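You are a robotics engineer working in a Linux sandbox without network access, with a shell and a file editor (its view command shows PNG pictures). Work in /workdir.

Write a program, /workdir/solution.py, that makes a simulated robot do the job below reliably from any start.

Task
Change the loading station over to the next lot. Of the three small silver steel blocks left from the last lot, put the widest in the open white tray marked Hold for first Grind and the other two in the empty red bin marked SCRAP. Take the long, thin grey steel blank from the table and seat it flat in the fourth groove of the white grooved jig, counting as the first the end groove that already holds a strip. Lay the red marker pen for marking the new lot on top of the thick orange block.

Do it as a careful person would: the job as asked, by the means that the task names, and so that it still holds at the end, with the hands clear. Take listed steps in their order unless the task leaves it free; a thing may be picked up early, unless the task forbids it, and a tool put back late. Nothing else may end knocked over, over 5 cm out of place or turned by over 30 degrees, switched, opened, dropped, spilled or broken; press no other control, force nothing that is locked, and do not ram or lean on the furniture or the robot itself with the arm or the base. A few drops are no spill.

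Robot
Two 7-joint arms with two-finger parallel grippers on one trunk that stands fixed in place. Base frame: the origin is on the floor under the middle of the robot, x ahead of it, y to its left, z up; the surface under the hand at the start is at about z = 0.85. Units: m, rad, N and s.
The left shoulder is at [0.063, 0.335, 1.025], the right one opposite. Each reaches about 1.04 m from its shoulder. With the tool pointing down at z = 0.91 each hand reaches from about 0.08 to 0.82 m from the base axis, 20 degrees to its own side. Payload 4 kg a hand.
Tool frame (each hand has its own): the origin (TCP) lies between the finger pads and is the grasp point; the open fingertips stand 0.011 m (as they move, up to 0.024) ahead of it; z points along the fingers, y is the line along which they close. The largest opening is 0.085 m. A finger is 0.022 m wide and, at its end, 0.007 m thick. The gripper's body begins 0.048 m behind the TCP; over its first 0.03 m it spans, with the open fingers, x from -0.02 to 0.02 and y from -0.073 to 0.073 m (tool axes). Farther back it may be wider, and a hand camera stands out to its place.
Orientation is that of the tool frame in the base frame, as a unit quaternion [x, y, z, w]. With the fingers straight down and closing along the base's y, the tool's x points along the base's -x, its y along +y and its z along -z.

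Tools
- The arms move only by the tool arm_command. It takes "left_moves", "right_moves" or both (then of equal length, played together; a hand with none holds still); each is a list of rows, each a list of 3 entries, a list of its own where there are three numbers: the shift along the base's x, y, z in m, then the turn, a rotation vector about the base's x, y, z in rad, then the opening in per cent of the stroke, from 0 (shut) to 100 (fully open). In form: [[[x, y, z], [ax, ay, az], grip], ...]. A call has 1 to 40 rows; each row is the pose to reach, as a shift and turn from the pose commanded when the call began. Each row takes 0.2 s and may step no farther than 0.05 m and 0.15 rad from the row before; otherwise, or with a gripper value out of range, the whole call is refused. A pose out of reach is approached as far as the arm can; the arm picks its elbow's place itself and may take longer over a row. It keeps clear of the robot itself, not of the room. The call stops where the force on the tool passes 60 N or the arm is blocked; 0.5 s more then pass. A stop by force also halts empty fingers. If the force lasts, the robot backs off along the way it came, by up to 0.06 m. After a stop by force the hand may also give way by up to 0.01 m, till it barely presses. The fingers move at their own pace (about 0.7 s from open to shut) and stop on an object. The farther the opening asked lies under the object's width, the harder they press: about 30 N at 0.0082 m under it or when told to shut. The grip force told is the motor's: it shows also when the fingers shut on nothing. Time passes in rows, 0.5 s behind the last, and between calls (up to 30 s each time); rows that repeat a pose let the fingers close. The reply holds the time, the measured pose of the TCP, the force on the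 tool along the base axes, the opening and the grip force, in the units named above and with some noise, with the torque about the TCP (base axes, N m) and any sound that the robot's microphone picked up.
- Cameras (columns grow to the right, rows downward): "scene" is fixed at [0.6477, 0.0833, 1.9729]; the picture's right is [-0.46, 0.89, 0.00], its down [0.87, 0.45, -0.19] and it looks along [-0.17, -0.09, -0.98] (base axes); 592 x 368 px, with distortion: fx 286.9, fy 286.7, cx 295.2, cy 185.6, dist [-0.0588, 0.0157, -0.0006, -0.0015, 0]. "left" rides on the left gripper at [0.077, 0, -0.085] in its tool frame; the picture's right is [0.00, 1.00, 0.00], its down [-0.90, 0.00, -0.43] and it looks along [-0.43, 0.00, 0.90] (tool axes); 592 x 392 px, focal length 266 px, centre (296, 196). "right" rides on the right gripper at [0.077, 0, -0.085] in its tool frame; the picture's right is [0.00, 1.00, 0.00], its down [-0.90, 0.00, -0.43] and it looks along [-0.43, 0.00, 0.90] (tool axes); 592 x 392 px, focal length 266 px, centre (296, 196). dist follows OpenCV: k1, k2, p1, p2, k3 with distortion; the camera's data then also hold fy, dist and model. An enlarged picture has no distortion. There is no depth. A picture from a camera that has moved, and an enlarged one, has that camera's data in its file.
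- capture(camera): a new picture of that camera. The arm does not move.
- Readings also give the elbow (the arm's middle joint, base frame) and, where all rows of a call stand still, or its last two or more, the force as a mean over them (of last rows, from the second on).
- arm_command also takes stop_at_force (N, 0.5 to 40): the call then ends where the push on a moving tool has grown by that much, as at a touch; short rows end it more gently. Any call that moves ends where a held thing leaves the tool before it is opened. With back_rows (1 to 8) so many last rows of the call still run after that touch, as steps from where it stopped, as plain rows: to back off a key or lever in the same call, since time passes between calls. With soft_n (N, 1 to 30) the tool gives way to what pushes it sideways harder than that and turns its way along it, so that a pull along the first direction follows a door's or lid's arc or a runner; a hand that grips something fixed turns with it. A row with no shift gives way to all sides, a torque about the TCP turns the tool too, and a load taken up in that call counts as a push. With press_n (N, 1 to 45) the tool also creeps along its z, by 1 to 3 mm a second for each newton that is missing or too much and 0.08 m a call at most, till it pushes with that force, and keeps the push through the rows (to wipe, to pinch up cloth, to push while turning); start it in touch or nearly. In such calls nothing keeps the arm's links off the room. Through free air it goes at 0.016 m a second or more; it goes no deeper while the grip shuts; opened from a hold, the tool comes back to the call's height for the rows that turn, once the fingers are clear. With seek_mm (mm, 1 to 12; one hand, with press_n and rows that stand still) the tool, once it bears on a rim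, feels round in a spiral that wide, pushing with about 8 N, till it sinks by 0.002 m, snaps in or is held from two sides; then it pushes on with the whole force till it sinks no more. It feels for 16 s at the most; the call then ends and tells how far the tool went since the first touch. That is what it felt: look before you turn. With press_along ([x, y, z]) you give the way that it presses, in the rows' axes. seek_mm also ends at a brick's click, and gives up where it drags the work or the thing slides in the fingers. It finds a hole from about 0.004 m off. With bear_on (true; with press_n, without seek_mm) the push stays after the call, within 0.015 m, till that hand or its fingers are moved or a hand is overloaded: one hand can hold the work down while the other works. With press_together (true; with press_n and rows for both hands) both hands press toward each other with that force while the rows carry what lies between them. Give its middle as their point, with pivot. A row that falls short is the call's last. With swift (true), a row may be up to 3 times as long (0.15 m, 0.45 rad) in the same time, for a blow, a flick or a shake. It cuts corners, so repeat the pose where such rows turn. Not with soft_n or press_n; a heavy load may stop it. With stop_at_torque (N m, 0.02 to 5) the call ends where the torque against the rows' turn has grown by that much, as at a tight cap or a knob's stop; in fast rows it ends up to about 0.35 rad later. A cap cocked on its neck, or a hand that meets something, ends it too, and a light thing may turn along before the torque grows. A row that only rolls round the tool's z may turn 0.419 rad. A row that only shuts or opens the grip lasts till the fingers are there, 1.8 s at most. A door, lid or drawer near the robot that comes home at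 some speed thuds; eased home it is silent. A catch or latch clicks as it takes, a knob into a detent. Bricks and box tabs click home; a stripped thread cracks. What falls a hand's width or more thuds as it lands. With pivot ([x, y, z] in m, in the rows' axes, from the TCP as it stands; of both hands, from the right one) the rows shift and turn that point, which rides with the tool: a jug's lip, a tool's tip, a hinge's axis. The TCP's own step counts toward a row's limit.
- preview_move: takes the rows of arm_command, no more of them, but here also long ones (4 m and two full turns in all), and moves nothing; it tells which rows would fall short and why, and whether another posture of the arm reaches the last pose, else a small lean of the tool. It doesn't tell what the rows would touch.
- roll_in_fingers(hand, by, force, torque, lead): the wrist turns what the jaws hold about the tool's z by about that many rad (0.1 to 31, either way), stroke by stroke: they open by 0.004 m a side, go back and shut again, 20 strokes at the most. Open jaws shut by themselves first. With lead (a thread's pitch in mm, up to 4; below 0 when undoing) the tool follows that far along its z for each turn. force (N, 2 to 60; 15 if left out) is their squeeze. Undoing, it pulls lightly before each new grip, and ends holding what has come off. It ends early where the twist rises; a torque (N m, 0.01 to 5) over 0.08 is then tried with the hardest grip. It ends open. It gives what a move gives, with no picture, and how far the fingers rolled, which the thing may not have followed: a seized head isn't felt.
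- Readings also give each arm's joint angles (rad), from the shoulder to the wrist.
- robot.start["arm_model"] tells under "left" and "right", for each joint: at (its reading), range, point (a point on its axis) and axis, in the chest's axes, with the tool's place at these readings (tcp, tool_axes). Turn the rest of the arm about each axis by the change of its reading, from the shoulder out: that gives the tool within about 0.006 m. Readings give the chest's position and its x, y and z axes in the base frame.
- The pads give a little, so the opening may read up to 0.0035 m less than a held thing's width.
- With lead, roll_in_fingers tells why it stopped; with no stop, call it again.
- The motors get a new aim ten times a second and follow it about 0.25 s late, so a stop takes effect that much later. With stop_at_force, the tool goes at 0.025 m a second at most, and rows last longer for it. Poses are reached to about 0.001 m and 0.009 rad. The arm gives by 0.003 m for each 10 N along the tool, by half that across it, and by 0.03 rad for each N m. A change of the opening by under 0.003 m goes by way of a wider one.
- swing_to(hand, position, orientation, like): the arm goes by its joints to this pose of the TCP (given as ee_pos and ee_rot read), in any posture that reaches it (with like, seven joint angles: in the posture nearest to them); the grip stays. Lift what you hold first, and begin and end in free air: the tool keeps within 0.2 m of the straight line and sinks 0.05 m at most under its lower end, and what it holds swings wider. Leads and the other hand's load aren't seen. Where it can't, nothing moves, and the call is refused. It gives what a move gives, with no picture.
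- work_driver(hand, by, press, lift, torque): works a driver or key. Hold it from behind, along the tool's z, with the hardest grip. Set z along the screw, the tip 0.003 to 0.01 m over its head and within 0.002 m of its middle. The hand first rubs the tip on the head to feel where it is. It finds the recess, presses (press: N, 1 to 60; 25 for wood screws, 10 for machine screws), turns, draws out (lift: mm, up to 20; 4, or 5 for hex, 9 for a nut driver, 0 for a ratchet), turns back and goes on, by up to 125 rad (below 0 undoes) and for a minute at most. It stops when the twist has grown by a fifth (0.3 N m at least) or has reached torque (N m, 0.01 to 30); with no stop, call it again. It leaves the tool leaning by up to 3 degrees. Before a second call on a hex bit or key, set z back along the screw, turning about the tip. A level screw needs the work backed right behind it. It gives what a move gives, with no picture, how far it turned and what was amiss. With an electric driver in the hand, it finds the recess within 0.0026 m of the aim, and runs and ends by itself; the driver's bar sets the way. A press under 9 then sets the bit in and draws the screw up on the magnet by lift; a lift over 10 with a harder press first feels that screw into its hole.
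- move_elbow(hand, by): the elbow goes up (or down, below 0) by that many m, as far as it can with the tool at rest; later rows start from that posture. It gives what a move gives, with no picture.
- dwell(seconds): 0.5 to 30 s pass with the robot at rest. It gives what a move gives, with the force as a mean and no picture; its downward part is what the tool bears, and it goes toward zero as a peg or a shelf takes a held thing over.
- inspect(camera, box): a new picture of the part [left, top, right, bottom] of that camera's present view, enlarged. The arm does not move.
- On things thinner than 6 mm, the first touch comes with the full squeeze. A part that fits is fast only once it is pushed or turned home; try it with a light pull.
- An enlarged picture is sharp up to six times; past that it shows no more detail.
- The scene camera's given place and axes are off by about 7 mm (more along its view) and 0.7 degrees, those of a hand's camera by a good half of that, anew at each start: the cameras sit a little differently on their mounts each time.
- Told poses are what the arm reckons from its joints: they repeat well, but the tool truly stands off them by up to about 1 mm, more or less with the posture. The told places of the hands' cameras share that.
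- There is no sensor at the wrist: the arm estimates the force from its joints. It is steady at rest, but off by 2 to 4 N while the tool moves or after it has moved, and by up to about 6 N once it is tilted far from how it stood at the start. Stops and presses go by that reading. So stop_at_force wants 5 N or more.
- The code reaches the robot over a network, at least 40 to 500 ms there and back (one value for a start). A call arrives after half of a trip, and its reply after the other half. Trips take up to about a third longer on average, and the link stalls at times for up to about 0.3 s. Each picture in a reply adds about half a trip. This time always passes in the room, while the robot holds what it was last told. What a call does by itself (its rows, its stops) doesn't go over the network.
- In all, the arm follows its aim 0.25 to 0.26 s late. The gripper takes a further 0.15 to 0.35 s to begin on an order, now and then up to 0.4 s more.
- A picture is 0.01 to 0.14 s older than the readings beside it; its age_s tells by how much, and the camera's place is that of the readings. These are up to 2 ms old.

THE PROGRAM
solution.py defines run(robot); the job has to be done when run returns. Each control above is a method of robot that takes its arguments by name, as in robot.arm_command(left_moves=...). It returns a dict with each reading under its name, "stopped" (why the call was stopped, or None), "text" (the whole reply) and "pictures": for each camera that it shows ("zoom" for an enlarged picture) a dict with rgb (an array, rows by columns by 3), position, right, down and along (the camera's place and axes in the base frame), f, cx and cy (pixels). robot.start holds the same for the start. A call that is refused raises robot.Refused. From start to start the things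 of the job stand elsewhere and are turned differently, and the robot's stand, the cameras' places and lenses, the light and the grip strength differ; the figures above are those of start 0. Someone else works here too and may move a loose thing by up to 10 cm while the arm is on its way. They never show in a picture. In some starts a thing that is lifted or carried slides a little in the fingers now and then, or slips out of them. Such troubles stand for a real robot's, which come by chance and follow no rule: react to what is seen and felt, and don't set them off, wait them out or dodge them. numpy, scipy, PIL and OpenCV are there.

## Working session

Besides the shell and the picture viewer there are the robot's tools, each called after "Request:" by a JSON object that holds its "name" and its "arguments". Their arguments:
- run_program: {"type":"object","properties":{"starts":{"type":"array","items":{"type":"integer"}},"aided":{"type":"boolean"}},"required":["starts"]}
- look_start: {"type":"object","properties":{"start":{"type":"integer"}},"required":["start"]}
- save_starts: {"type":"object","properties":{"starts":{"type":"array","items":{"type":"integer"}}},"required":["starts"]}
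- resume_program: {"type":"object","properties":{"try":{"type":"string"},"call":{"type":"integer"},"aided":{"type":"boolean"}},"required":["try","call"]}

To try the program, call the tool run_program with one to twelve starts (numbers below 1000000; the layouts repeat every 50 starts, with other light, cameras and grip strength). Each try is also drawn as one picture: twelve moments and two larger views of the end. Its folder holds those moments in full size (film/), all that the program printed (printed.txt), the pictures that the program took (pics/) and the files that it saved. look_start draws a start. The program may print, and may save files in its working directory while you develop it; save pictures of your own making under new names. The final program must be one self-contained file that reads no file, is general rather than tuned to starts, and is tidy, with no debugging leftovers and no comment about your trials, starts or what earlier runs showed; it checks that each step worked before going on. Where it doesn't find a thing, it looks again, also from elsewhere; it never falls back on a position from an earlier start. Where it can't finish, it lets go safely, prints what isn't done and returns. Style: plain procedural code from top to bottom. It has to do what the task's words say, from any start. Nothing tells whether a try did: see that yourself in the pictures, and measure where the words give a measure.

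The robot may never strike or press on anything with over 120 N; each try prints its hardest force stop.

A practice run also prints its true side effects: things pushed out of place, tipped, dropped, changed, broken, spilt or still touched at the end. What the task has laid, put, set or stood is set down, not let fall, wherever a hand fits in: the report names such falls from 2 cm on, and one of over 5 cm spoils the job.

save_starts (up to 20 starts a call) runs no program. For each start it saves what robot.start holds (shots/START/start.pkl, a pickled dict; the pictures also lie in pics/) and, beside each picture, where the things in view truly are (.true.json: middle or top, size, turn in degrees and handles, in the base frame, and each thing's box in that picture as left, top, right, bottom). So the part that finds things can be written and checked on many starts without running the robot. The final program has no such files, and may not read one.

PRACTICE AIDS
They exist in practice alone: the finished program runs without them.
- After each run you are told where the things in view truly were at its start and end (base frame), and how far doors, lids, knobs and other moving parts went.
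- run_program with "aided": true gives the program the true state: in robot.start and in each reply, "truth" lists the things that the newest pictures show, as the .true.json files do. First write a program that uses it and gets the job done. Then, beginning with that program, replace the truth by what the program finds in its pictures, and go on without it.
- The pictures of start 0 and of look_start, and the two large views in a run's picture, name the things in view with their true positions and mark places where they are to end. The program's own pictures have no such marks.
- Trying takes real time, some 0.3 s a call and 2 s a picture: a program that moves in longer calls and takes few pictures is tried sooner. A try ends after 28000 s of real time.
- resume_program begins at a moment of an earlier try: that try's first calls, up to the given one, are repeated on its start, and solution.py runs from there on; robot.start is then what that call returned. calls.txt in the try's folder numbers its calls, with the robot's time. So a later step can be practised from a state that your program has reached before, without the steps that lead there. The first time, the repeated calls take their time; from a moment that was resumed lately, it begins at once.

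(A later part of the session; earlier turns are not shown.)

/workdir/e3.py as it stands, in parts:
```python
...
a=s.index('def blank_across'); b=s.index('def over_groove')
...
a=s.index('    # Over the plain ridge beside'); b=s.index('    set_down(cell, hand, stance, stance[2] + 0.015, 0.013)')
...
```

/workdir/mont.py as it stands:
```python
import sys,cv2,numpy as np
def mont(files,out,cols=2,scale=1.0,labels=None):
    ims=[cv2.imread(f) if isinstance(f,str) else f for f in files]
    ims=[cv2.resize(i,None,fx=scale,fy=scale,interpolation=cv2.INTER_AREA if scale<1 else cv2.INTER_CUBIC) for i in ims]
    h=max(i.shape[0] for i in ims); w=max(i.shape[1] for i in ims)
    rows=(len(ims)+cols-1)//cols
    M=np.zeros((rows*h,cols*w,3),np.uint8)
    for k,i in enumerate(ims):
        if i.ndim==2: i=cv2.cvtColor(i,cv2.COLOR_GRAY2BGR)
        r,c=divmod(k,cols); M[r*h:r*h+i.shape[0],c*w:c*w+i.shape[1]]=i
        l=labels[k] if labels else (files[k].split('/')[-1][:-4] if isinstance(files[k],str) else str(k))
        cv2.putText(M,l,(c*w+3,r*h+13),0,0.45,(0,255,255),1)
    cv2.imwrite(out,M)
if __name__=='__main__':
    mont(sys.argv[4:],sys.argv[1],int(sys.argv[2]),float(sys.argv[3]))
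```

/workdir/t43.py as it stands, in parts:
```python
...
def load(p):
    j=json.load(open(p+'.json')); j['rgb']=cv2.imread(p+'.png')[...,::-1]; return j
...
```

Request:
{"name": "run_program", "arguments": {"starts": [9002,9009,9014,9019,9025,9030,9033,9037,9041,9044], "aided": false}}

```text
start 9002: the program ran to its end; ended at 326 s after 134 calls; force stops 0; side effects: none; picture: runs/075_start9002/film.png
truly, at the start (base frame, m): gauge block middle [0.359, -0.234, 0.854], turned -107.0 degrees; scrap bin middle [0.71, -0.261, 0.907], turned 0.0 degrees; gauge block middle [0.338, -0.331, 0.854], turned 77.0 degrees; gauge block middle [0.589, 0.216, 0.854], turned 150.0 degrees; parts tray middle [0.824, 0.232, 0.876], turned -90.0 degrees; steel blank middle [0.338, 0.003, 0.851], turned -78.0 degrees; fourth jig groove top [0.536, -0.186, 0.9], turned -90.0 degrees; marker pen middle [0.457, 0.156, 0.859], turned -47.0 degrees; stop block middle [0.574, 0.015, 0.875], turned -92.0 degrees; loading jig middle [0.536, -0.205, 0.878], turned -90.0 degrees; ground strip middle [0.536, -0.079, 0.902], turned 0.0 degrees; plastic guide middle [0.47, -0.493, 0.86], turned -91.0 degrees; plastic spacer middle [0.458, -0.511, 0.86], turned -91.0 degrees; plastic spacer middle [0.468, -0.519, 0.862], turned -94.0 degrees; plastic spacer middle [0.46, -0.519, 0.86], turned -91.0 degrees; plastic spacer middle [0.465, -0.527, 0.86], turned -91.0 degrees
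truly, at the end (base frame, m): gauge block middle [0.71, -0.262, 0.858], turned 179.0 degrees; scrap bin middle [0.71, -0.261, 0.907], turned 0.0 degrees; gauge block middle [0.709, -0.302, 0.858], turned 0.0 degrees; gauge block middle [0.804, 0.231, 0.858], turned -179.0 degrees; parts tray middle [0.824, 0.232, 0.876], turned -90.0 degrees; steel blank middle [0.537, -0.186, 0.902], turned 0.0 degrees; fourth jig groove top [0.536, -0.186, 0.9], turned -90.0 degrees; marker pen middle [0.575, 0.021, 0.909], turned -2.0 degrees; stop block middle [0.574, 0.015, 0.875], turned -92.0 degrees; acrylic frame middle [0.468, -0.662, 0.854], turned -92.0 degrees; plastic guide middle [0.47, -0.595, 0.86], turned -92.0 degrees; plastic spacer middle [0.456, -0.534, 0.862], turned -94.0 degrees; plastic spacer middle [0.466, -0.542, 0.86], turned -91.0 degrees; plastic spacer middle [0.457, -0.534, 0.86], turned -91.0 degrees; microfibre cloth middle [0.491, 0.569, 0.853], its own corners [[0.317, 0.73, 0.853], [0.332, 0.406, 0.854], [0.655, 0.415, 0.853], [0.64, 0.738, 0.855]], 100% lying open; plastic spacer middle [0.465, -0.527, 0.86], turned -91.0 degrees
truly, parts that move: line two start button slides from 0 (shut) to 4 (open) mm: -0 at the start, -0 to -0 on the way, -0 at the end

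start 9009: the program ran to its end; ended at 359 s after 142 calls; force stops 0; side effects: none; picture: runs/075_start9009/film.png
truly, at the start (base frame, m): gauge block middle [0.342, -0.202, 0.854], turned 9.0 degrees; scrap bin middle [0.683, -0.277, 0.907], turned 4.0 degrees; gauge block middle [0.303, -0.291, 0.854], turned 112.0 degrees; gauge block middle [0.572, 0.214, 0.854], turned -125.0 degrees; parts tray middle [0.774, 0.232, 0.876], turned -90.0 degrees; steel blank middle [0.32, 0.01, 0.851], turned 0.0 degrees; fourth jig groove top [0.486, -0.186, 0.9], turned -90.0 degrees; marker pen middle [0.341, 0.178, 0.859], turned -129.0 degrees; stop block middle [0.534, 0.081, 0.875], turned -55.0 degrees; loading jig middle [0.486, -0.206, 0.878], turned -90.0 degrees; ground strip middle [0.486, -0.08, 0.902], turned 0.0 degrees; plastic guide middle [0.42, -0.493, 0.86], turned -91.0 degrees; plastic spacer middle [0.407, -0.511, 0.86], turned -91.0 degrees; plastic spacer middle [0.418, -0.519, 0.862], turned -95.0 degrees; plastic spacer middle [0.41, -0.519, 0.86], turned -91.0 degrees; plastic spacer middle [0.415, -0.527, 0.86], turned -91.0 degrees
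truly, at the end (base frame, m): scrap bin middle [0.683, -0.277, 0.907], turned 4.0 degrees; gauge block middle [0.685, -0.298, 0.858], turned -7.0 degrees; gauge block middle [0.764, 0.233, 0.858], turned 0.0 degrees; parts tray middle [0.774, 0.232, 0.876], turned -90.0 degrees; steel blank middle [0.486, -0.185, 0.902], turned 0.0 degrees; fourth jig groove top [0.486, -0.186, 0.9], turned -90.0 degrees; marker pen middle [0.525, 0.087, 0.909], turned -145.0 degrees; stop block middle [0.534, 0.081, 0.875], turned -55.0 degrees; acrylic frame middle [0.418, -0.662, 0.854], turned -92.0 degrees; plastic guide middle [0.42, -0.595, 0.86], turned -92.0 degrees; plastic spacer middle [0.416, -0.542, 0.86], turned -91.0 degrees; plastic spacer middle [0.406, -0.534, 0.862], turned -95.0 degrees; microfibre cloth middle [0.441, 0.569, 0.853], its own corners [[0.267, 0.73, 0.853], [0.282, 0.406, 0.854], [0.605, 0.415, 0.853], [0.59, 0.738, 0.855]], 100% lying open; plastic spacer middle [0.407, -0.534, 0.86], turned -91.0 degrees; plastic spacer middle [0.415, -0.527, 0.86], turned -91.0 degrees; plastic spacer middle [0.418, -0.519, 0.862], turned -95.0 degrees
truly, parts that move: line two start button slides from 0 (shut) to 4 (open) mm: -0 at the start, -0 to -0 on the way, -0 at the end; line two direction switch turns from -45 (shut) to 45 (open) degrees: 0 at the start, 0 to 0 on the way, 0 at the end

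start 9014: the program ran to its end; ended at 349 s after 140 calls; force stops 0; side effects: none; picture: runs/075_start9014/film.png
truly, at the start (base frame, m): gauge block middle [0.353, -0.23, 0.854], turned 75.0 degrees; scrap bin middle [0.685, -0.251, 0.907], turned 168.0 degrees; gauge block middle [0.353, -0.314, 0.854], turned 0.0 degrees; gauge block middle [0.57, 0.131, 0.854], turned 122.0 degrees; parts tray middle [0.714, 0.231, 0.876], turned -94.0 degrees; steel blank middle [0.289, -0.034, 0.851], turned -110.0 degrees; fourth jig groove top [0.486, -0.186, 0.9], turned -90.0 degrees; marker pen middle [0.426, 0.156, 0.859], turned 96.0 degrees; stop block middle [0.509, -0.009, 0.875], turned -90.0 degrees; loading jig middle [0.486, -0.206, 0.878], turned -90.0 degrees; ground strip middle [0.486, -0.08, 0.902], turned 0.0 degrees; plastic guide middle [0.42, -0.493, 0.86], turned -91.0 degrees; plastic spacer middle [0.407, -0.511, 0.86], turned -91.0 degrees; plastic spacer middle [0.418, -0.519, 0.862], turned -95.0 degrees; plastic spacer middle [0.41, -0.519, 0.86], turned -91.0 degrees; plastic spacer middle [0.415, -0.527, 0.86], turned -91.0 degrees
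truly, at the end (base frame, m): scrap bin middle [0.685, -0.251, 0.907], turned 168.0 degrees; gauge block middle [0.679, -0.248, 0.858], turned 169.0 degrees; gauge block middle [0.714, 0.232, 0.858], turned 177.0 degrees; parts tray middle [0.714, 0.231, 0.876], turned -94.0 degrees; steel blank middle [0.486, -0.185, 0.902], turned 180.0 degrees; fourth jig groove top [0.486, -0.186, 0.9], turned -90.0 degrees; marker pen middle [0.511, 0.0, 0.909], turned -180.0 degrees; stop block middle [0.509, -0.009, 0.875], turned -90.0 degrees; acrylic frame middle [0.418, -0.662, 0.854], turned -92.0 degrees; plastic guide middle [0.42, -0.595, 0.86], turned -92.0 degrees; plastic spacer middle [0.416, -0.542, 0.86], turned -91.0 degrees; plastic spacer middle [0.406, -0.534, 0.862], turned -95.0 degrees; microfibre cloth middle [0.441, 0.569, 0.853], its own corners [[0.267, 0.73, 0.853], [0.282, 0.406, 0.854], [0.605, 0.415, 0.853], [0.59, 0.738, 0.855]], 100% lying open; plastic spacer middle [0.407, -0.534, 0.86], turned -91.0 degrees; plastic spacer middle [0.415, -0.527, 0.86], turned -91.0 degrees; plastic spacer middle [0.418, -0.519, 0.862], turned -95.0 degrees
truly, parts that move: line two start button slides from 0 (shut) to 4 (open) mm: -0 at the start, -0 to -0 on the way, -0 at the end; line two direction switch turns from -45 (shut) to 45 (open) degrees: 0 at the start, 0 to 0 on the way, 0 at the end

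start 9019: the program ran to its end; ended at 389 s after 138 calls; force stops 0; side effects: none; picture: runs/075_start9019/film.png
truly, at the start (base frame, m): gauge block middle [0.328, -0.125, 0.854], turned 166.0 degrees; scrap bin middle [0.66, -0.311, 0.907], turned 0.0 degrees; gauge block middle [0.303, -0.226, 0.854], turned -5.0 degrees; gauge block middle [0.601, 0.09, 0.854], turned -138.0 degrees; parts tray middle [0.774, 0.182, 0.876], turned -90.0 degrees; steel blank middle [0.276, 0.049, 0.851], turned -75.0 degrees; fourth jig groove top [0.486, -0.236, 0.9], turned -90.0 degrees; marker pen middle [0.435, 0.147, 0.859], turned 84.0 degrees; stop block middle [0.509, -0.059, 0.875], turned -90.0 degrees; loading jig middle [0.486, -0.256, 0.878], turned -90.0 degrees; ground strip middle [0.486, -0.13, 0.902], turned 0.0 degrees; plastic guide middle [0.42, -0.543, 0.86], turned -91.0 degrees
truly, at the end (base frame, m): gauge block middle [0.659, -0.351, 0.858], turned -1.0 degrees; scrap bin middle [0.66, -0.311, 0.907], turned 0.0 degrees; gauge block middle [0.661, -0.311, 0.858], turned -12.0 degrees; gauge block middle [0.747, 0.182, 0.858], turned -91.0 degrees; parts tray middle [0.774, 0.182, 0.876], turned -90.0 degrees; steel blank middle [0.486, -0.236, 0.902], turned -180.0 degrees; fourth jig groove top [0.486, -0.236, 0.9], turned -90.0 degrees; marker pen middle [0.508, -0.052, 0.909], turned 0.0 degrees; stop block middle [0.509, -0.059, 0.875], turned -90.0 degrees; plastic guide middle [0.42, -0.645, 0.86], turned -92.0 degrees; plastic spacer middle [0.406, -0.584, 0.862], turned -95.0 degrees; plastic spacer middle [0.416, -0.592, 0.86], turned -91.0 degrees; plastic spacer middle [0.407, -0.584, 0.86], turned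 -91.0 degrees; plastic spacer middle [0.415, -0.577, 0.86], turned -91.0 degrees; plastic spacer middle [0.418, -0.569, 0.862], turned -95.0 degrees; acrylic frame middle [0.418, -0.712, 0.854], turned -92.0 degrees
truly, parts that move: line two start button slides from 0 (shut) to 4 (open) mm: -0 at the start, -0 to -0 on the way, -0 at the end; line one start button slides from 0 (shut) to 4 (open) mm: -0 at the start, -0 to -0 on the way, -0 at the end

start 9025: the program ran to its end; ended at 399 s after 157 calls; force stops 0; side effects: none; picture: runs/075_start9025/film.png
truly, at the start (base frame, m): gauge block middle [0.382, -0.178, 0.854], turned 11.0 degrees; scrap bin middle [0.748, -0.253, 0.908], turned 166.0 degrees; gauge block middle [0.397, -0.358, 0.854], turned -87.0 degrees; gauge block middle [0.587, 0.163, 0.854], turned 20.0 degrees; parts tray middle [0.765, 0.189, 0.876], turned 4.0 degrees; steel blank middle [0.326, -0.001, 0.851], turned -76.0 degrees; fourth jig groove top [0.536, -0.186, 0.9], turned -90.0 degrees; marker pen middle [0.425, 0.123, 0.859], turned 112.0 degrees; stop block middle [0.559, -0.009, 0.875], turned -90.0 degrees; loading jig middle [0.536, -0.205, 0.878], turned -90.0 degrees; ground strip middle [0.536, -0.079, 0.902], turned 0.0 degrees; plastic guide middle [0.47, -0.493, 0.86], turned -91.0 degrees; plastic spacer middle [0.458, -0.511, 0.86], turned -91.0 degrees; plastic spacer middle [0.468, -0.519, 0.862], turned -94.0 degrees; plastic spacer middle [0.46, -0.519, 0.86], turned -91.0 degrees; plastic spacer middle [0.465, -0.527, 0.86], turned -91.0 degrees
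truly, at the end (base frame, m): gauge block middle [0.746, -0.294, 0.859], turned -15.0 degrees; scrap bin middle [0.748, -0.253, 0.908], turned 166.0 degrees; gauge block middle [0.739, -0.251, 0.859], turned 76.0 degrees; gauge block middle [0.723, 0.187, 0.858], turned 3.0 degrees; parts tray middle [0.765, 0.189, 0.876], turned 4.0 degrees; steel blank middle [0.536, -0.185, 0.902], turned 0.0 degrees; fourth jig groove top [0.536, -0.186, 0.9], turned -90.0 degrees; marker pen middle [0.559, -0.001, 0.909], turned -180.0 degrees; stop block middle [0.559, -0.009, 0.875], turned -90.0 degrees; acrylic frame middle [0.468, -0.662, 0.854], turned -92.0 degrees; plastic guide middle [0.47, -0.595, 0.86], turned -92.0 degrees; plastic spacer middle [0.456, -0.534, 0.862], turned -94.0 degrees; plastic spacer middle [0.466, -0.542, 0.86], turned -91.0 degrees; plastic spacer middle [0.457, -0.534, 0.86], turned -91.0 degrees; microfibre cloth middle [0.491, 0.569, 0.853], its own corners [[0.317, 0.73, 0.853], [0.332, 0.406, 0.854], [0.655, 0.415, 0.853], [0.64, 0.738, 0.855]], 100% lying open; plastic spacer middle [0.465, -0.527, 0.86], turned -91.0 degrees
truly, parts that move: line two start button slides from 0 (shut) to 4 (open) mm: -0 at the start, -0 to -0 on the way, -0 at the end; line two direction switch turns from -45 (shut) to 45 (open) degrees: 0 at the start, 0 to 0 on the way, 0 at the end

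start 9030: the program ran to its end; ended at 341 s after 140 calls; force stops 0; side effects: none; picture: runs/075_start9030/film.png
truly, at the start (base frame, m): gauge block middle [0.299, -0.156, 0.854], turned 28.0 degrees; scrap bin middle [0.668, -0.263, 0.909], turned 1.0 degrees; gauge block middle [0.259, -0.22, 0.854], turned 52.0 degrees; gauge block middle [0.508, 0.17, 0.854], turned -69.0 degrees; parts tray middle [0.724, 0.232, 0.876], turned -90.0 degrees; steel blank middle [0.254, -0.049, 0.851], turned 120.0 degrees; fourth jig groove top [0.436, -0.186, 0.9], turned -90.0 degrees; marker pen middle [0.247, 0.129, 0.859], turned -42.0 degrees; stop block middle [0.466, 0.04, 0.875], turned 97.0 degrees; loading jig middle [0.436, -0.205, 0.878], turned -90.0 degrees; ground strip middle [0.436, -0.079, 0.902], turned 0.0 degrees; plastic guide middle [0.37, -0.493, 0.86], turned -91.0 degrees; line two start button middle [0.773, -0.232, 0.982], slid to -0.0 (shut 0.0, open 0.004); plastic spacer middle [0.358, -0.511, 0.86], turned -91.0 degrees; plastic spacer middle [0.368, -0.519, 0.862], turned -94.0 degrees; plastic spacer middle [0.36, -0.519, 0.86], turned -91.0 degrees
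truly, at the end (base frame, m): gauge block middle [0.675, -0.305, 0.86], turned 2.0 degrees; scrap bin middle [0.668, -0.263, 0.909], turned 1.0 degrees; gauge block middle [0.674, -0.264, 0.86], turned 169.0 degrees; gauge block middle [0.704, 0.232, 0.858], turned 0.0 degrees; parts tray middle [0.724, 0.232, 0.876], turned -90.0 degrees; steel blank middle [0.437, -0.186, 0.902], turned 180.0 degrees; fourth jig groove top [0.436, -0.186, 0.9], turned -90.0 degrees; marker pen middle [0.471, 0.029, 0.909], turned 7.0 degrees; stop block middle [0.466, 0.04, 0.875], turned 97.0 degrees; acrylic frame middle [0.368, -0.662, 0.854], turned -92.0 degrees; plastic guide middle [0.37, -0.595, 0.86], turned -92.0 degrees; microfibre cloth middle [0.391, 0.569, 0.853], its own corners [[0.217, 0.73, 0.853], [0.232, 0.406, 0.854], [0.555, 0.415, 0.853], [0.54, 0.738, 0.855]], 100% lying open; plastic spacer middle [0.366, -0.542, 0.86], turned -91.0 degrees; plastic spacer middle [0.356, -0.534, 0.862], turned -94.0 degrees; plastic spacer middle [0.357, -0.534, 0.86], turned -91.0 degrees; plastic spacer middle [0.365, -0.527, 0.86], turned -91.0 degrees
truly, parts that move: line two start button slides from 0 (shut) to 4 (open) mm: -0 at the start, -0 to -0 on the way, -0 at the end; line two direction switch turns from -45 (shut) to 45 (open) degrees: 0 at the start, 0 to 0 on the way, 0 at the end

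start 9033: the program ran to its end; ended at 339 s after 137 calls; force stops 0; side effects: none; picture: runs/075_start9033/film.png
truly, at the start (base frame, m): gauge block middle [0.307, -0.212, 0.854], turned 130.0 degrees; scrap bin middle [0.66, -0.261, 0.907], turned 0.0 degrees; gauge block middle [0.262, -0.33, 0.854], turned 86.0 degrees; gauge block middle [0.557, 0.17, 0.854], turned 59.0 degrees; parts tray middle [0.753, 0.241, 0.876], turned -95.0 degrees; steel blank middle [0.367, 0.113, 0.851], turned 96.0 degrees; fourth jig groove top [0.486, -0.186, 0.9], turned -90.0 degrees; marker pen middle [0.287, 0.12, 0.859], turned 107.0 degrees; stop block middle [0.509, -0.009, 0.875], turned -90.0 degrees; loading jig middle [0.486, -0.206, 0.878], turned -90.0 degrees; ground strip middle [0.486, -0.08, 0.902], turned 0.0 degrees; plastic guide middle [0.42, -0.493, 0.86], turned -91.0 degrees; plastic spacer middle [0.407, -0.511, 0.86], turned -91.0 degrees; line two start button middle [0.823, -0.232, 0.982], slid to -0.0 (shut 0.0, open 0.004); plastic spacer middle [0.418, -0.519, 0.862], turned -95.0 degrees; plastic spacer middle [0.41, -0.519, 0.86], turned -91.0 degrees
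truly, at the end (base frame, m): gauge block middle [0.659, -0.301, 0.858], turned 1.0 degrees; scrap bin middle [0.66, -0.261, 0.907], turned 0.0 degrees; gauge block middle [0.667, -0.262, 0.858], turned 180.0 degrees; gauge block middle [0.734, 0.243, 0.858], turned 175.0 degrees; parts tray middle [0.753, 0.241, 0.876], turned -95.0 degrees; steel blank middle [0.487, -0.186, 0.902], turned 180.0 degrees; fourth jig groove top [0.486, -0.186, 0.9], turned -90.0 degrees; marker pen middle [0.51, 0.001, 0.909], turned -180.0 degrees; stop block middle [0.509, -0.009, 0.875], turned -90.0 degrees; acrylic frame middle [0.418, -0.662, 0.854], turned -92.0 degrees; plastic guide middle [0.42, -0.595, 0.86], turned -92.0 degrees; plastic spacer middle [0.416, -0.542, 0.86], turned -91.0 degrees; plastic spacer middle [0.406, -0.534, 0.862], turned -95.0 degrees; microfibre cloth middle [0.441, 0.569, 0.853], its own corners [[0.267, 0.73, 0.853], [0.282, 0.406, 0.854], [0.605, 0.415, 0.853], [0.59, 0.738, 0.855]], 100% lying open; plastic spacer middle [0.407, -0.534, 0.86], turned -91.0 degrees; plastic spacer middle [0.415, -0.527, 0.86], turned -91.0 degrees
truly, parts that move: line two start button slides from 0 (shut) to 4 (open) mm: -0 at the start, -0 to -0 on the way, -0 at the end; line two direction switch turns from -45 (shut) to 45 (open) degrees: 0 at the start, 0 to 0 on the way, 0 at the end

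start 9037: the program ran to its end; ended at 333 s after 142 calls; force stops 0; side effects: none; picture: runs/075_start9037/film.png
truly, at the start (base frame, m): gauge block middle [0.351, -0.198, 0.854], turned -41.0 degrees; scrap bin middle [0.688, -0.281, 0.907], turned -4.0 degrees; gauge block middle [0.339, -0.269, 0.854], turned -8.0 degrees; gauge block middle [0.59, 0.174, 0.854], turned -40.0 degrees; parts tray middle [0.765, 0.255, 0.876], turned -105.0 degrees; steel blank middle [0.512, 0.088, 0.851], turned -19.0 degrees; fourth jig groove top [0.486, -0.186, 0.9], turned -90.0 degrees; marker pen middle [0.406, 0.162, 0.859], turned -12.0 degrees; stop block middle [0.509, -0.009, 0.875], turned -90.0 degrees; loading jig middle [0.486, -0.206, 0.878], turned -90.0 degrees; ground strip middle [0.486, -0.08, 0.902], turned 0.0 degrees; plastic guide middle [0.42, -0.493, 0.86], turned -91.0 degrees; plastic spacer middle [0.407, -0.511, 0.86], turned -91.0 degrees; plastic spacer middle [0.418, -0.519, 0.862], turned -95.0 degrees; plastic spacer middle [0.41, -0.519, 0.86], turned -91.0 degrees; plastic spacer middle [0.415, -0.527, 0.86], turned -91.0 degrees
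truly, at the end (base frame, m): gauge block middle [0.687, -0.302, 0.858], turned 177.0 degrees; scrap bin middle [0.688, -0.281, 0.907], turned -4.0 degrees; gauge block middle [0.683, -0.221, 0.858], turned -4.0 degrees; gauge block middle [0.745, 0.26, 0.858], turned -15.0 degrees; parts tray middle [0.765, 0.255, 0.876], turned -105.0 degrees; steel blank middle [0.486, -0.186, 0.902], turned 0.0 degrees; fourth jig groove top [0.486, -0.186, 0.9], turned -90.0 degrees; marker pen middle [0.507, -0.002, 0.909], turned 0.0 degrees; stop block middle [0.509, -0.009, 0.875], turned -90.0 degrees; acrylic frame middle [0.418, -0.662, 0.854], turned -92.0 degrees; plastic guide middle [0.42, -0.595, 0.86], turned -92.0 degrees; plastic spacer middle [0.416, -0.542, 0.86], turned -91.0 degrees; plastic spacer middle [0.406, -0.534, 0.862], turned -95.0 degrees; microfibre cloth middle [0.441, 0.569, 0.853], its own corners [[0.267, 0.73, 0.853], [0.282, 0.406, 0.854], [0.605, 0.415, 0.853], [0.59, 0.738, 0.855]], 100% lying open; plastic spacer middle [0.407, -0.534, 0.86], turned -91.0 degrees; plastic spacer middle [0.415, -0.527, 0.86], turned -91.0 degrees
truly, parts that move: line two start button slides from 0 (shut) to 4 (open) mm: -0 at the start, -0 to -0 on the way, -0 at the end; line two direction switch turns from -45 (shut) to 45 (open) degrees: 0 at the start, 0 to 0 on the way, 0 at the end

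start 9041: the program ran to its end; ended at 342 s after 148 calls; force stops 0; side effects: none; picture: runs/075_start9041/film.png
truly, at the start (base frame, m): gauge block middle [0.368, -0.11, 0.854], turned -165.0 degrees; scrap bin middle [0.766, -0.197, 0.909], turned 172.0 degrees; gauge block middle [0.348, -0.155, 0.854], turned 113.0 degrees; gauge block middle [0.649, 0.219, 0.854], turned 174.0 degrees; parts tray middle [0.824, 0.282, 0.876], turned -90.0 degrees; steel blank middle [0.56, 0.132, 0.851], turned -179.0 degrees; fourth jig groove top [0.536, -0.136, 0.9], turned -90.0 degrees; marker pen middle [0.468, 0.218, 0.859], turned 14.0 degrees; stop block middle [0.559, 0.041, 0.875], turned -90.0 degrees; ground strip middle [0.536, -0.03, 0.902], turned 0.0 degrees; loading jig middle [0.536, -0.156, 0.878], turned -90.0 degrees
truly, at the end (base frame, m): gauge block middle [0.747, -0.254, 0.86], turned 172.0 degrees; scrap bin middle [0.766, -0.197, 0.909], turned 172.0 degrees; gauge block middle [0.763, -0.216, 0.86], turned 172.0 degrees; gauge block middle [0.797, 0.281, 0.858], turned 179.0 degrees; parts tray middle [0.824, 0.282, 0.876], turned -90.0 degrees; steel blank middle [0.537, -0.136, 0.902], turned 0.0 degrees; fourth jig groove top [0.536, -0.136, 0.9], turned -90.0 degrees; marker pen middle [0.557, 0.047, 0.909], turned -1.0 degrees; stop block middle [0.559, 0.041, 0.875], turned -90.0 degrees; acrylic frame middle [0.468, -0.612, 0.854], turned -92.0 degrees; microfibre cloth middle [0.491, 0.619, 0.853], its own corners [[0.317, 0.78, 0.853], [0.332, 0.456, 0.854], [0.655, 0.465, 0.853], [0.64, 0.788, 0.855]], 100% lying open; plastic guide middle [0.47, -0.545, 0.86], turned -92.0 degrees; plastic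 spacer middle [0.466, -0.492, 0.86], turned -91.0 degrees; plastic spacer middle [0.456, -0.484, 0.862], turned -95.0 degrees; plastic spacer middle [0.457, -0.484, 0.86], turned -91.0 degrees; plastic spacer middle [0.465, -0.477, 0.86], turned -91.0 degrees
truly, parts that move: line two start button slides from 0 (shut) to 4 (open) mm: -0 at the start, -0 to -0 on the way, -0 at the end; line two direction switch turns from -45 (shut) to 45 (open) degrees: 0 at the start, 0 to 0 on the way, 0 at the end

start 9044: the program ran to its end; ended at 332 s after 145 calls; force stops 0; side effects: none; picture: runs/075_start9044/film.png
truly, at the start (base frame, m): gauge block middle [0.344, -0.199, 0.854], turned 149.0 degrees; scrap bin middle [0.727, -0.287, 0.907], turned 0.0 degrees; gauge block middle [0.342, -0.337, 0.854], turned 94.0 degrees; gauge block middle [0.651, 0.157, 0.854], turned -146.0 degrees; parts tray middle [0.814, 0.197, 0.876], turned -108.0 degrees; steel blank middle [0.433, 0.026, 0.851], turned 8.0 degrees; fourth jig groove top [0.536, -0.236, 0.9], turned -90.0 degrees; marker pen middle [0.355, 0.112, 0.859], turned 40.0 degrees; stop block middle [0.559, -0.059, 0.875], turned -90.0 degrees; ground strip middle [0.536, -0.13, 0.902], turned 0.0 degrees; loading jig middle [0.536, -0.256, 0.878], turned -90.0 degrees
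truly, at the end (base frame, m): gauge block middle [0.733, -0.289, 0.858], turned 168.0 degrees; scrap bin middle [0.727, -0.287, 0.907], turned 0.0 degrees; gauge block middle [0.735, -0.249, 0.858], turned 168.0 degrees; gauge block middle [0.784, 0.234, 0.858], turned -18.0 degrees; parts tray middle [0.803, 0.225, 0.876], turned -109.0 degrees; steel blank middle [0.537, -0.236, 0.902], turned 0.0 degrees; fourth jig groove top [0.536, -0.236, 0.9], turned -90.0 degrees; marker pen middle [0.56, -0.052, 0.909], turned 0.0 degrees; stop block middle [0.559, -0.059, 0.875], turned -90.0 degrees; plastic guide middle [0.47, -0.645, 0.86], turned -92.0 degrees; plastic spacer middle [0.456, -0.584, 0.862], turned -95.0 degrees; plastic spacer middle [0.457, -0.584, 0.86], turned -91.0 degrees; plastic spacer middle [0.466, -0.592, 0.86], turned -91.0 degrees; plastic spacer middle [0.465, -0.577, 0.86], turned -91.0 degrees; plastic spacer middle [0.46, -0.569, 0.86], turned -91.0 degrees; acrylic frame middle [0.468, -0.712, 0.854], turned -92.0 degrees
truly, parts that move: line two start button slides from 0 (shut) to 4 (open) mm: -0 at the start, -0 to -0 on the way, -0 at the end; line two direction switch turns from -45 (shut) to 45 (open) degrees: 0 at the start, 0 to 0 on the way, 0 at the end
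```

```bash
cd /workdir && cat runs/075_*/printed.txt | wc -c; python - <<'EOF'
import json,glob,os,numpy as np,cv2,re
from mont import mont
T={9002:((.804,.231),(.71,-.28)),9009:((.764,.233),(.685,-.285)),9014:((.714,.232),(.68,-.25)),9019:((.747,.182),(.66,-.33)),9025:((.723,.187),(.742,-.27)),9030:((.704,.232),(.675,-.285)),9033:((.734,.243),(.66,-.28)),9037:((.745,.26),(.685,-.26)),9041:((.797,.281),(.755,-.235)),9044:((.784,.234),(.734,-.27))}
ims=[]
for s,(tray,bn) in T.items():
    fs=sorted(glob.glob(f'runs/075_start{s}/pics/*.json'))[3:]
    seq=[]; best={}
    for f in fs:
        j=json.load(open(f)); j=j.get('camera',j)
        if s==9002 and f==fs[0]: print(j.keys())
        p=np.array(j['position']); ax=np.array([j['right'],j['down'],j['along']]); tip=p+0.109*0+ax[2]*0.13
        seq.append(f"{os.path.basename(f)[:-5].replace('right','R').replace('left','L').replace('zoom','Z')}({tip[0]:.2f},{tip[1]:.2f},{p[2]:.2f})")
        for k,t in (('tray',tray),('bin',bn)):
            if np.linalg.norm(tip[:2]-t)<0.11:
                r=ax@(np.r_[t,0.858]-p); best[k]=(f[:-5]+'.png',np.array([j['cx'],j['cy']])+j['f']*r[:2]/r[2],j['f']/r[2])
    print(s,' '.join(seq[9:]))
    for k in ('tray','bin'):
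        f,c,sc=best[k]; im=cv2.imread(f); w=int(0.17*sc)
        im=cv2.resize(cv2.getRectSubPix(im,(w,w*2//3),tuple(map(float,c))),(300,200)); cv2.putText(im,f'{s} {k}',(40,195),0,0.6,(0,255,0),2); ims.append(im)
mont(ims,'pics/a.png',4,1.0)
EOF
```

```text
0
dict_keys(['position', 'right', 'down', 'along', 'f', 'cx', 'cy', 'age_s'])
9002 027_R(0.56,0.00,1.12) 030_R(0.58,0.03,1.12) 031_R(0.58,0.03,1.12) 035_L(0.78,0.24,1.13) 038_L(0.58,0.17,1.14) 041_Z(0.61,0.20,1.07) 051_L(0.83,0.23,1.06) 059_L(0.83,0.23,1.05) 064_R(0.36,-0.22,1.14) 066_Z(0.34,-0.31,1.07) 077_R(0.70,-0.30,1.10) 085_R(0.73,-0.30,1.10) 088_R(0.36,-0.22,1.14) 090_Z(0.37,-0.21,1.07) 100_R(0.70,-0.26,1.10) 108_R(0.73,-0.26,1.10) 112_L(0.38,0.09,1.14) 116_Z(0.34,-0.02,1.06) 126_R(0.53,-0.20,1.07) 128_R(0.56,-0.18,1.05) 137_Z(0.56,-0.18,1.11) 140_L(0.42,0.14,1.14) 143_Z(0.47,0.14,1.08) 148_L(0.47,0.14,0.96) 153_L(0.61,0.02,1.04) 162_Z(0.60,0.01,1.13)
9009 027_R(0.68,-0.28,1.13) 030_R(0.51,-0.01,1.12) 032_R(0.54,0.07,1.12) 033_R(0.54,0.07,1.12) 037_L(0.75,0.24,1.13) 040_L(0.52,0.17,1.14) 043_Z(0.56,0.19,1.07) 054_L(0.79,0.23,1.06) 056_L(0.74,0.23,1.13) 059_L(0.79,0.23,1.06) 067_L(0.78,0.23,1.05) 070_L(0.74,0.23,1.13) 074_R(0.31,-0.23,1.14) 076_Z(0.32,-0.20,1.07) 087_R(0.67,-0.26,1.11) 095_R(0.66,-0.25,1.10) 097_R(0.31,-0.23,1.14) 100_Z(0.30,-0.27,1.07) 110_R(0.70,-0.30,1.11) 118_R(0.71,-0.30,1.10) 122_L(0.32,0.09,1.14) 126_Z(0.34,0.01,1.06) 136_R(0.48,-0.20,1.07) 138_R(0.51,-0.19,1.05) 147_Z(0.51,-0.19,1.11) 150_L(0.36,0.14,1.14) 153_Z(0.33,0.16,1.07) 158_L(0.33,0.16,0.96) 163_L(0.50,0.06,1.04) 172_Z(0.51,0.07,1.12)
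9014 027_R(0.68,-0.25,1.13) 030_R(0.51,0.00,1.12) 031_R(0.51,0.00,1.12) 035_L(0.74,0.24,1.13) 038_L(0.70,0.23,1.12) 041_L(0.52,0.17,1.14) 044_Z(0.58,0.11,1.07) 055_L(0.74,0.23,1.06) 063_L(0.73,0.23,1.05) 068_R(0.31,-0.23,1.14) 070_Z(0.36,-0.21,1.07) 073_Z(0.38,-0.31,1.07) 083_R(0.68,-0.25,1.10) 091_R(0.67,-0.25,1.10) 093_R(0.31,-0.23,1.14) 096_Z(0.36,-0.21,1.07) 098_Z(0.35,-0.25,1.07) 108_R(0.67,-0.29,1.10) 116_R(0.70,-0.29,1.10) 120_L(0.32,0.09,1.14) 124_Z(0.30,-0.01,1.06) 134_R(0.48,-0.20,1.07) 136_R(0.51,-0.19,1.05) 145_Z(0.51,-0.19,1.11) 148_L(0.36,0.14,1.14) 151_Z(0.42,0.14,1.08) 156_L(0.42,0.14,0.96) 161_L(0.55,-0.00,1.04) 170_Z(0.53,-0.01,1.13)
9019 028_R(0.51,-0.06,1.12) 029_R(0.51,-0.06,1.12) 033_L(0.75,0.19,1.13) 036_L(0.53,0.12,1.14) 039_Z(0.43,0.08,1.07) 042_Z(0.44,0.13,1.07) 044_Z(0.44,0.17,1.07) 047_Z(0.61,0.11,1.07) 058_L(0.78,0.18,1.05) 066_L(0.78,0.18,1.05) 070_R(0.30,-0.27,1.14) 073_Z(0.31,-0.12,1.07) 083_R(0.65,-0.35,1.10) 091_R(0.68,-0.35,1.10) 094_R(0.31,-0.27,1.14) 096_Z(0.28,-0.22,1.07) 106_R(0.64,-0.31,1.10) 114_R(0.64,-0.31,1.10) 118_L(0.33,0.05,1.14) 122_Z(0.27,0.07,1.06) 133_R(0.48,-0.25,1.07) 135_R(0.51,-0.23,1.05) 143_Z(0.51,-0.23,1.11) 147_L(0.37,0.09,1.14) 149_Z(0.43,0.13,1.08) 155_L(0.43,0.13,0.96) 159_L(0.47,-0.05,1.04) 169_Z(0.49,-0.06,1.13)
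9025 027_R(0.73,-0.25,1.14) 030_R(0.56,0.00,1.12) 031_R(0.56,0.00,1.12) 035_L(0.78,0.24,1.13) 038_L(0.75,0.20,1.12) 040_L(0.57,0.17,1.14) 043_Z(0.57,0.16,1.07) 053_L(0.70,0.19,1.03) 061_L(0.71,0.19,1.03) 066_R(0.35,-0.23,1.14) 068_Z(0.39,-0.33,1.07) 079_R(0.72,-0.25,1.09) 087_R(0.72,-0.25,1.09) 090_R(0.35,-0.23,1.14) 092_Z(0.36,-0.18,1.07) 102_R(0.73,-0.29,1.10) 110_R(0.73,-0.29,1.09) 114_L(0.38,0.10,1.14) 118_Z(0.35,0.07,1.06) 120_Z(0.32,0.02,1.06) 133_R(0.54,-0.19,1.12) 135_R(0.56,-0.17,1.14) 138_R(0.51,-0.22,1.14) 140_R(0.44,-0.15,1.14) 152_R(0.54,-0.17,1.07) 154_R(0.51,-0.19,1.05) 162_Z(0.51,-0.19,1.11) 166_L(0.41,0.15,1.14) 169_Z(0.42,0.14,1.08) 175_R(0.42,0.14,0.96) 179_R(0.52,-0.00,1.04) 189_Z(0.54,-0.01,1.13)
9030 031_R(0.66,-0.27,1.13) 034_R(0.46,-0.02,1.12) 036_R(0.47,0.03,1.12) 037_R(0.47,0.03,1.12) 041_L(0.71,0.23,1.12) 044_L(0.48,0.17,1.14) 047_Z(0.52,0.15,1.07) 057_L(0.72,0.23,1.04) 065_L(0.72,0.23,1.03) 069_R(0.26,-0.23,1.14) 072_Z(0.32,-0.15,1.07) 082_R(0.66,-0.31,1.12) 090_R(0.69,-0.30,1.11) 093_R(0.26,-0.23,1.14) 098_Z(0.27,-0.21,1.07) 108_R(0.65,-0.26,1.09) 116_R(0.66,-0.26,1.09) 120_L(0.27,0.09,1.14) 124_Z(0.24,-0.03,1.06) 134_R(0.43,-0.21,1.07) 136_R(0.46,-0.19,1.05) 145_Z(0.46,-0.19,1.11) 148_L(0.32,0.15,1.14) 151_Z(0.26,0.12,1.08) 156_L(0.26,0.12,0.96) 161_L(0.50,0.04,1.04) 170_Z(0.49,0.04,1.13)
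9033 027_R(0.50,-0.01,1.12) 028_R(0.50,-0.01,1.12) 032_L(0.74,0.24,1.13) 035_L(0.52,0.17,1.14) 038_Z(0.55,0.15,1.07) 048_L(0.77,0.24,1.05) 056_L(0.76,0.24,1.04) 060_R(0.30,-0.23,1.14) 063_Z(0.26,-0.31,1.07) 066_Z(0.26,-0.35,1.07) 076_R(0.66,-0.26,1.12) 084_R(0.69,-0.26,1.11) 089_R(0.30,-0.23,1.14) 092_Z(0.29,-0.19,1.07) 102_R(0.65,-0.30,1.10) 110_R(0.68,-0.30,1.10) 114_L(0.32,0.09,1.14) 118_Z(0.37,0.09,1.06) 128_R(0.48,-0.20,1.07) 130_R(0.51,-0.18,1.05) 139_Z(0.51,-0.19,1.11) 142_L(0.36,0.15,1.14) 146_Z(0.29,0.10,1.08) 152_R(0.29,0.10,0.96) 156_R(0.54,0.00,1.04) 166_Z(0.53,-0.01,1.13)
9037 027_R(0.68,-0.28,1.13) 030_R(0.50,0.00,1.12) 031_R(0.50,0.00,1.12) 035_L(0.74,0.24,1.13) 038_L(0.52,0.17,1.14) 041_Z(0.61,0.16,1.07) 051_L(0.77,0.26,1.05) 053_L(0.74,0.26,1.13) 056_L(0.75,0.26,1.09) 059_L(0.77,0.26,1.05) 067_L(0.77,0.26,1.04) 069_L(0.74,0.26,1.13) 074_R(0.30,-0.23,1.14) 076_Z(0.31,-0.26,1.07) 087_R(0.66,-0.22,1.10) 095_R(0.66,-0.22,1.10) 097_R(0.30,-0.23,1.14) 100_Z(0.33,-0.18,1.07) 110_R(0.68,-0.30,1.11) 118_R(0.71,-0.30,1.10) 122_L(0.32,0.09,1.14) 126_Z(0.53,0.08,1.06) 136_R(0.48,-0.20,1.06) 138_R(0.51,-0.19,1.05) 147_Z(0.50,-0.19,1.11) 150_L(0.36,0.14,1.14) 153_Z(0.43,0.16,1.08) 158_L(0.43,0.16,0.96) 163_L(0.54,0.00,1.04) 172_Z(0.53,-0.01,1.13)
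9041 027_R(0.75,-0.20,1.14) 031_L(0.56,0.05,1.12) 032_L(0.56,0.05,1.12) 035_L(0.78,0.29,1.13) 038_L(0.58,0.22,1.14) 041_Z(0.67,0.21,1.07) 051_L(0.84,0.28,1.06) 059_L(0.83,0.28,1.05) 064_R(0.36,-0.17,1.14) 066_Z(0.35,-0.11,1.07) 077_R(0.73,-0.25,1.10) 085_R(0.73,-0.25,1.09) 088_R(0.36,-0.17,1.14) 090_Z(0.34,-0.13,1.07) 100_R(0.74,-0.21,1.09) 103_R(0.75,-0.19,1.14) 105_R(0.74,-0.21,1.09) 113_R(0.74,-0.21,1.08) 117_L(0.38,0.14,1.14) 120_Z(0.54,0.13,1.06) 130_L(0.51,-0.15,1.07) 133_L(0.54,-0.14,1.05) 141_Z(0.55,-0.13,1.12) 144_L(0.41,0.19,1.14) 146_Z(0.45,0.21,1.08) 151_L(0.45,0.21,0.96) 155_L(0.56,0.05,1.12) 157_L(0.45,0.22,1.14) 159_Z(0.42,0.17,1.08) 165_L(0.43,0.17,0.96) 169_L(0.52,0.05,1.04) 179_Z(0.54,0.04,1.13)
9044 027_R(0.72,-0.29,1.13) 030_R(0.56,-0.05,1.12) 031_R(0.56,-0.05,1.12) 038_L(0.78,0.19,1.13) 040_L(0.77,0.21,1.13) 043_L(0.58,0.12,1.14) 045_Z(0.63,0.15,1.07) 056_L(0.83,0.19,1.06) 058_L(0.77,0.21,1.13) 060_L(0.76,0.23,1.13) 063_L(0.81,0.23,1.06) 071_L(0.80,0.23,1.05) 075_R(0.36,-0.27,1.14) 078_Z(0.33,-0.19,1.07) 088_R(0.71,-0.28,1.09) 096_R(0.72,-0.28,1.09) 098_R(0.36,-0.27,1.14) 101_Z(0.34,-0.32,1.07) 110_R(0.72,-0.25,1.10) 119_R(0.72,-0.25,1.09) 122_L(0.38,0.05,1.14) 126_Z(0.45,0.03,1.06) 136_R(0.53,-0.26,1.06) 138_R(0.56,-0.24,1.05) 147_Z(0.56,-0.24,1.11) 150_L(0.42,0.09,1.14) 154_Z(0.37,0.13,1.08) 160_R(0.37,0.12,0.96) 164_R(0.60,-0.05,1.04) 174_Z(0.58,-0.06,1.13)
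```

View /workdir/pics/a.png

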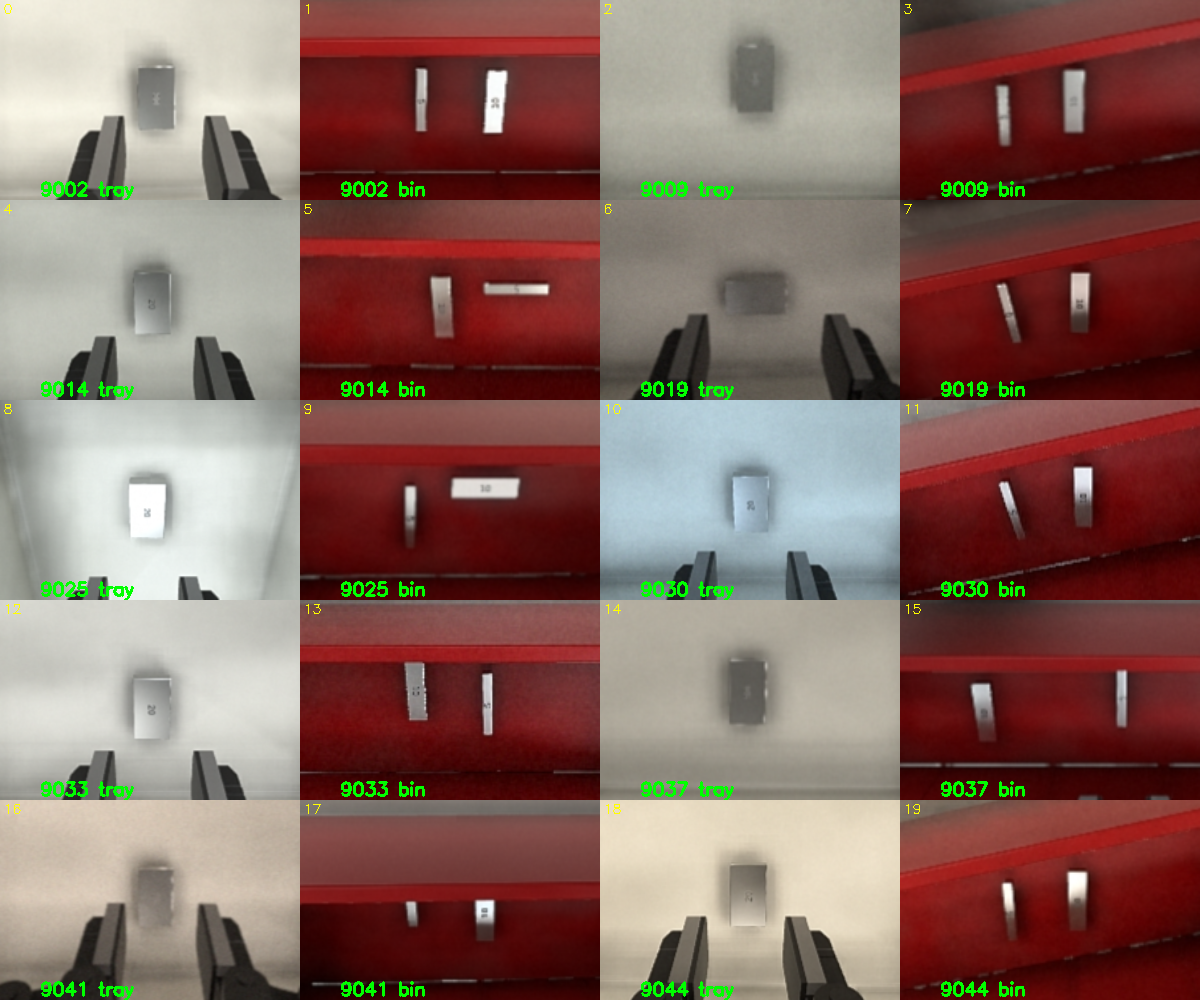

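```bash
cd /workdir && python -c "
from mont import mont
r='runs/075_start'
mont([r+p+'.png' for p in ['9025/pics/120_zoom','9025/pics/133_right','9025/pics/152_right','9025/pics/162_zoom','9041/pics/151_left','9041/pics/155_left','9041/pics/157_left','9041/pics/179_zoom','9044/pics/040_left','9044/pics/056_left','9044/pics/058_left','9044/pics/071_left']],'pics/a.png',4,0.68)"; sed -n '88,104p' runs/075_start9025/calls.txt | tr '\n' ';'; echo; sed -n '116,130p' runs/075_start9041/calls.txt | tr '\n' ';'; echo;  sed -n '30,50p' runs/075_start9044/calls.txt | tr '\n' ';'
```

```text
88 216.3 s arm_command;89 221.0 s arm_command;90 221.2 s capture;91 236.2 s arm_command;92 241.1 s arm_command;93 241.2 s inspect;94 247.0 s arm_command;95 247.1 s inspect;96 251.2 s arm_command;97 252.6 s arm_command;98 253.5 s arm_command;99 261.1 s arm_command;100 262.0 s arm_command;101 263.7 s arm_command;102 265.2 s arm_command;103 267.9 s arm_command;104 269.1 s arm_command;
116 285.5 s arm_command;117 285.6 s inspect;118 288.1 s arm_command;119 289.0 s arm_command;120 289.8 s arm_command;121 296.8 s arm_command;122 296.8 s capture;123 299.4 s arm_command;124 302.6 s arm_command;125 302.7 s capture;126 306.4 s arm_command;127 306.4 s capture;128 308.7 s arm_command;129 308.8 s inspect;130 311.0 s arm_command;
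30 73.9 s arm_command;31 74.0 s capture;32 80.2 s arm_command;33 80.3 s capture;34 85.1 s arm_command;35 85.2 s inspect;36 88.0 s arm_command;37 89.3 s arm_command;38 90.1 s arm_command;39 96.8 s arm_command;40 98.6 s arm_command;41 100.1 s arm_command;42 105.2 s arm_command;43 105.3 s capture;44 107.5 s arm_command;45 107.6 s capture;46 109.3 s arm_command;47 109.4 s capture;48 111.9 s arm_command;49 112.0 s capture;50 112.9 s arm_command;
```

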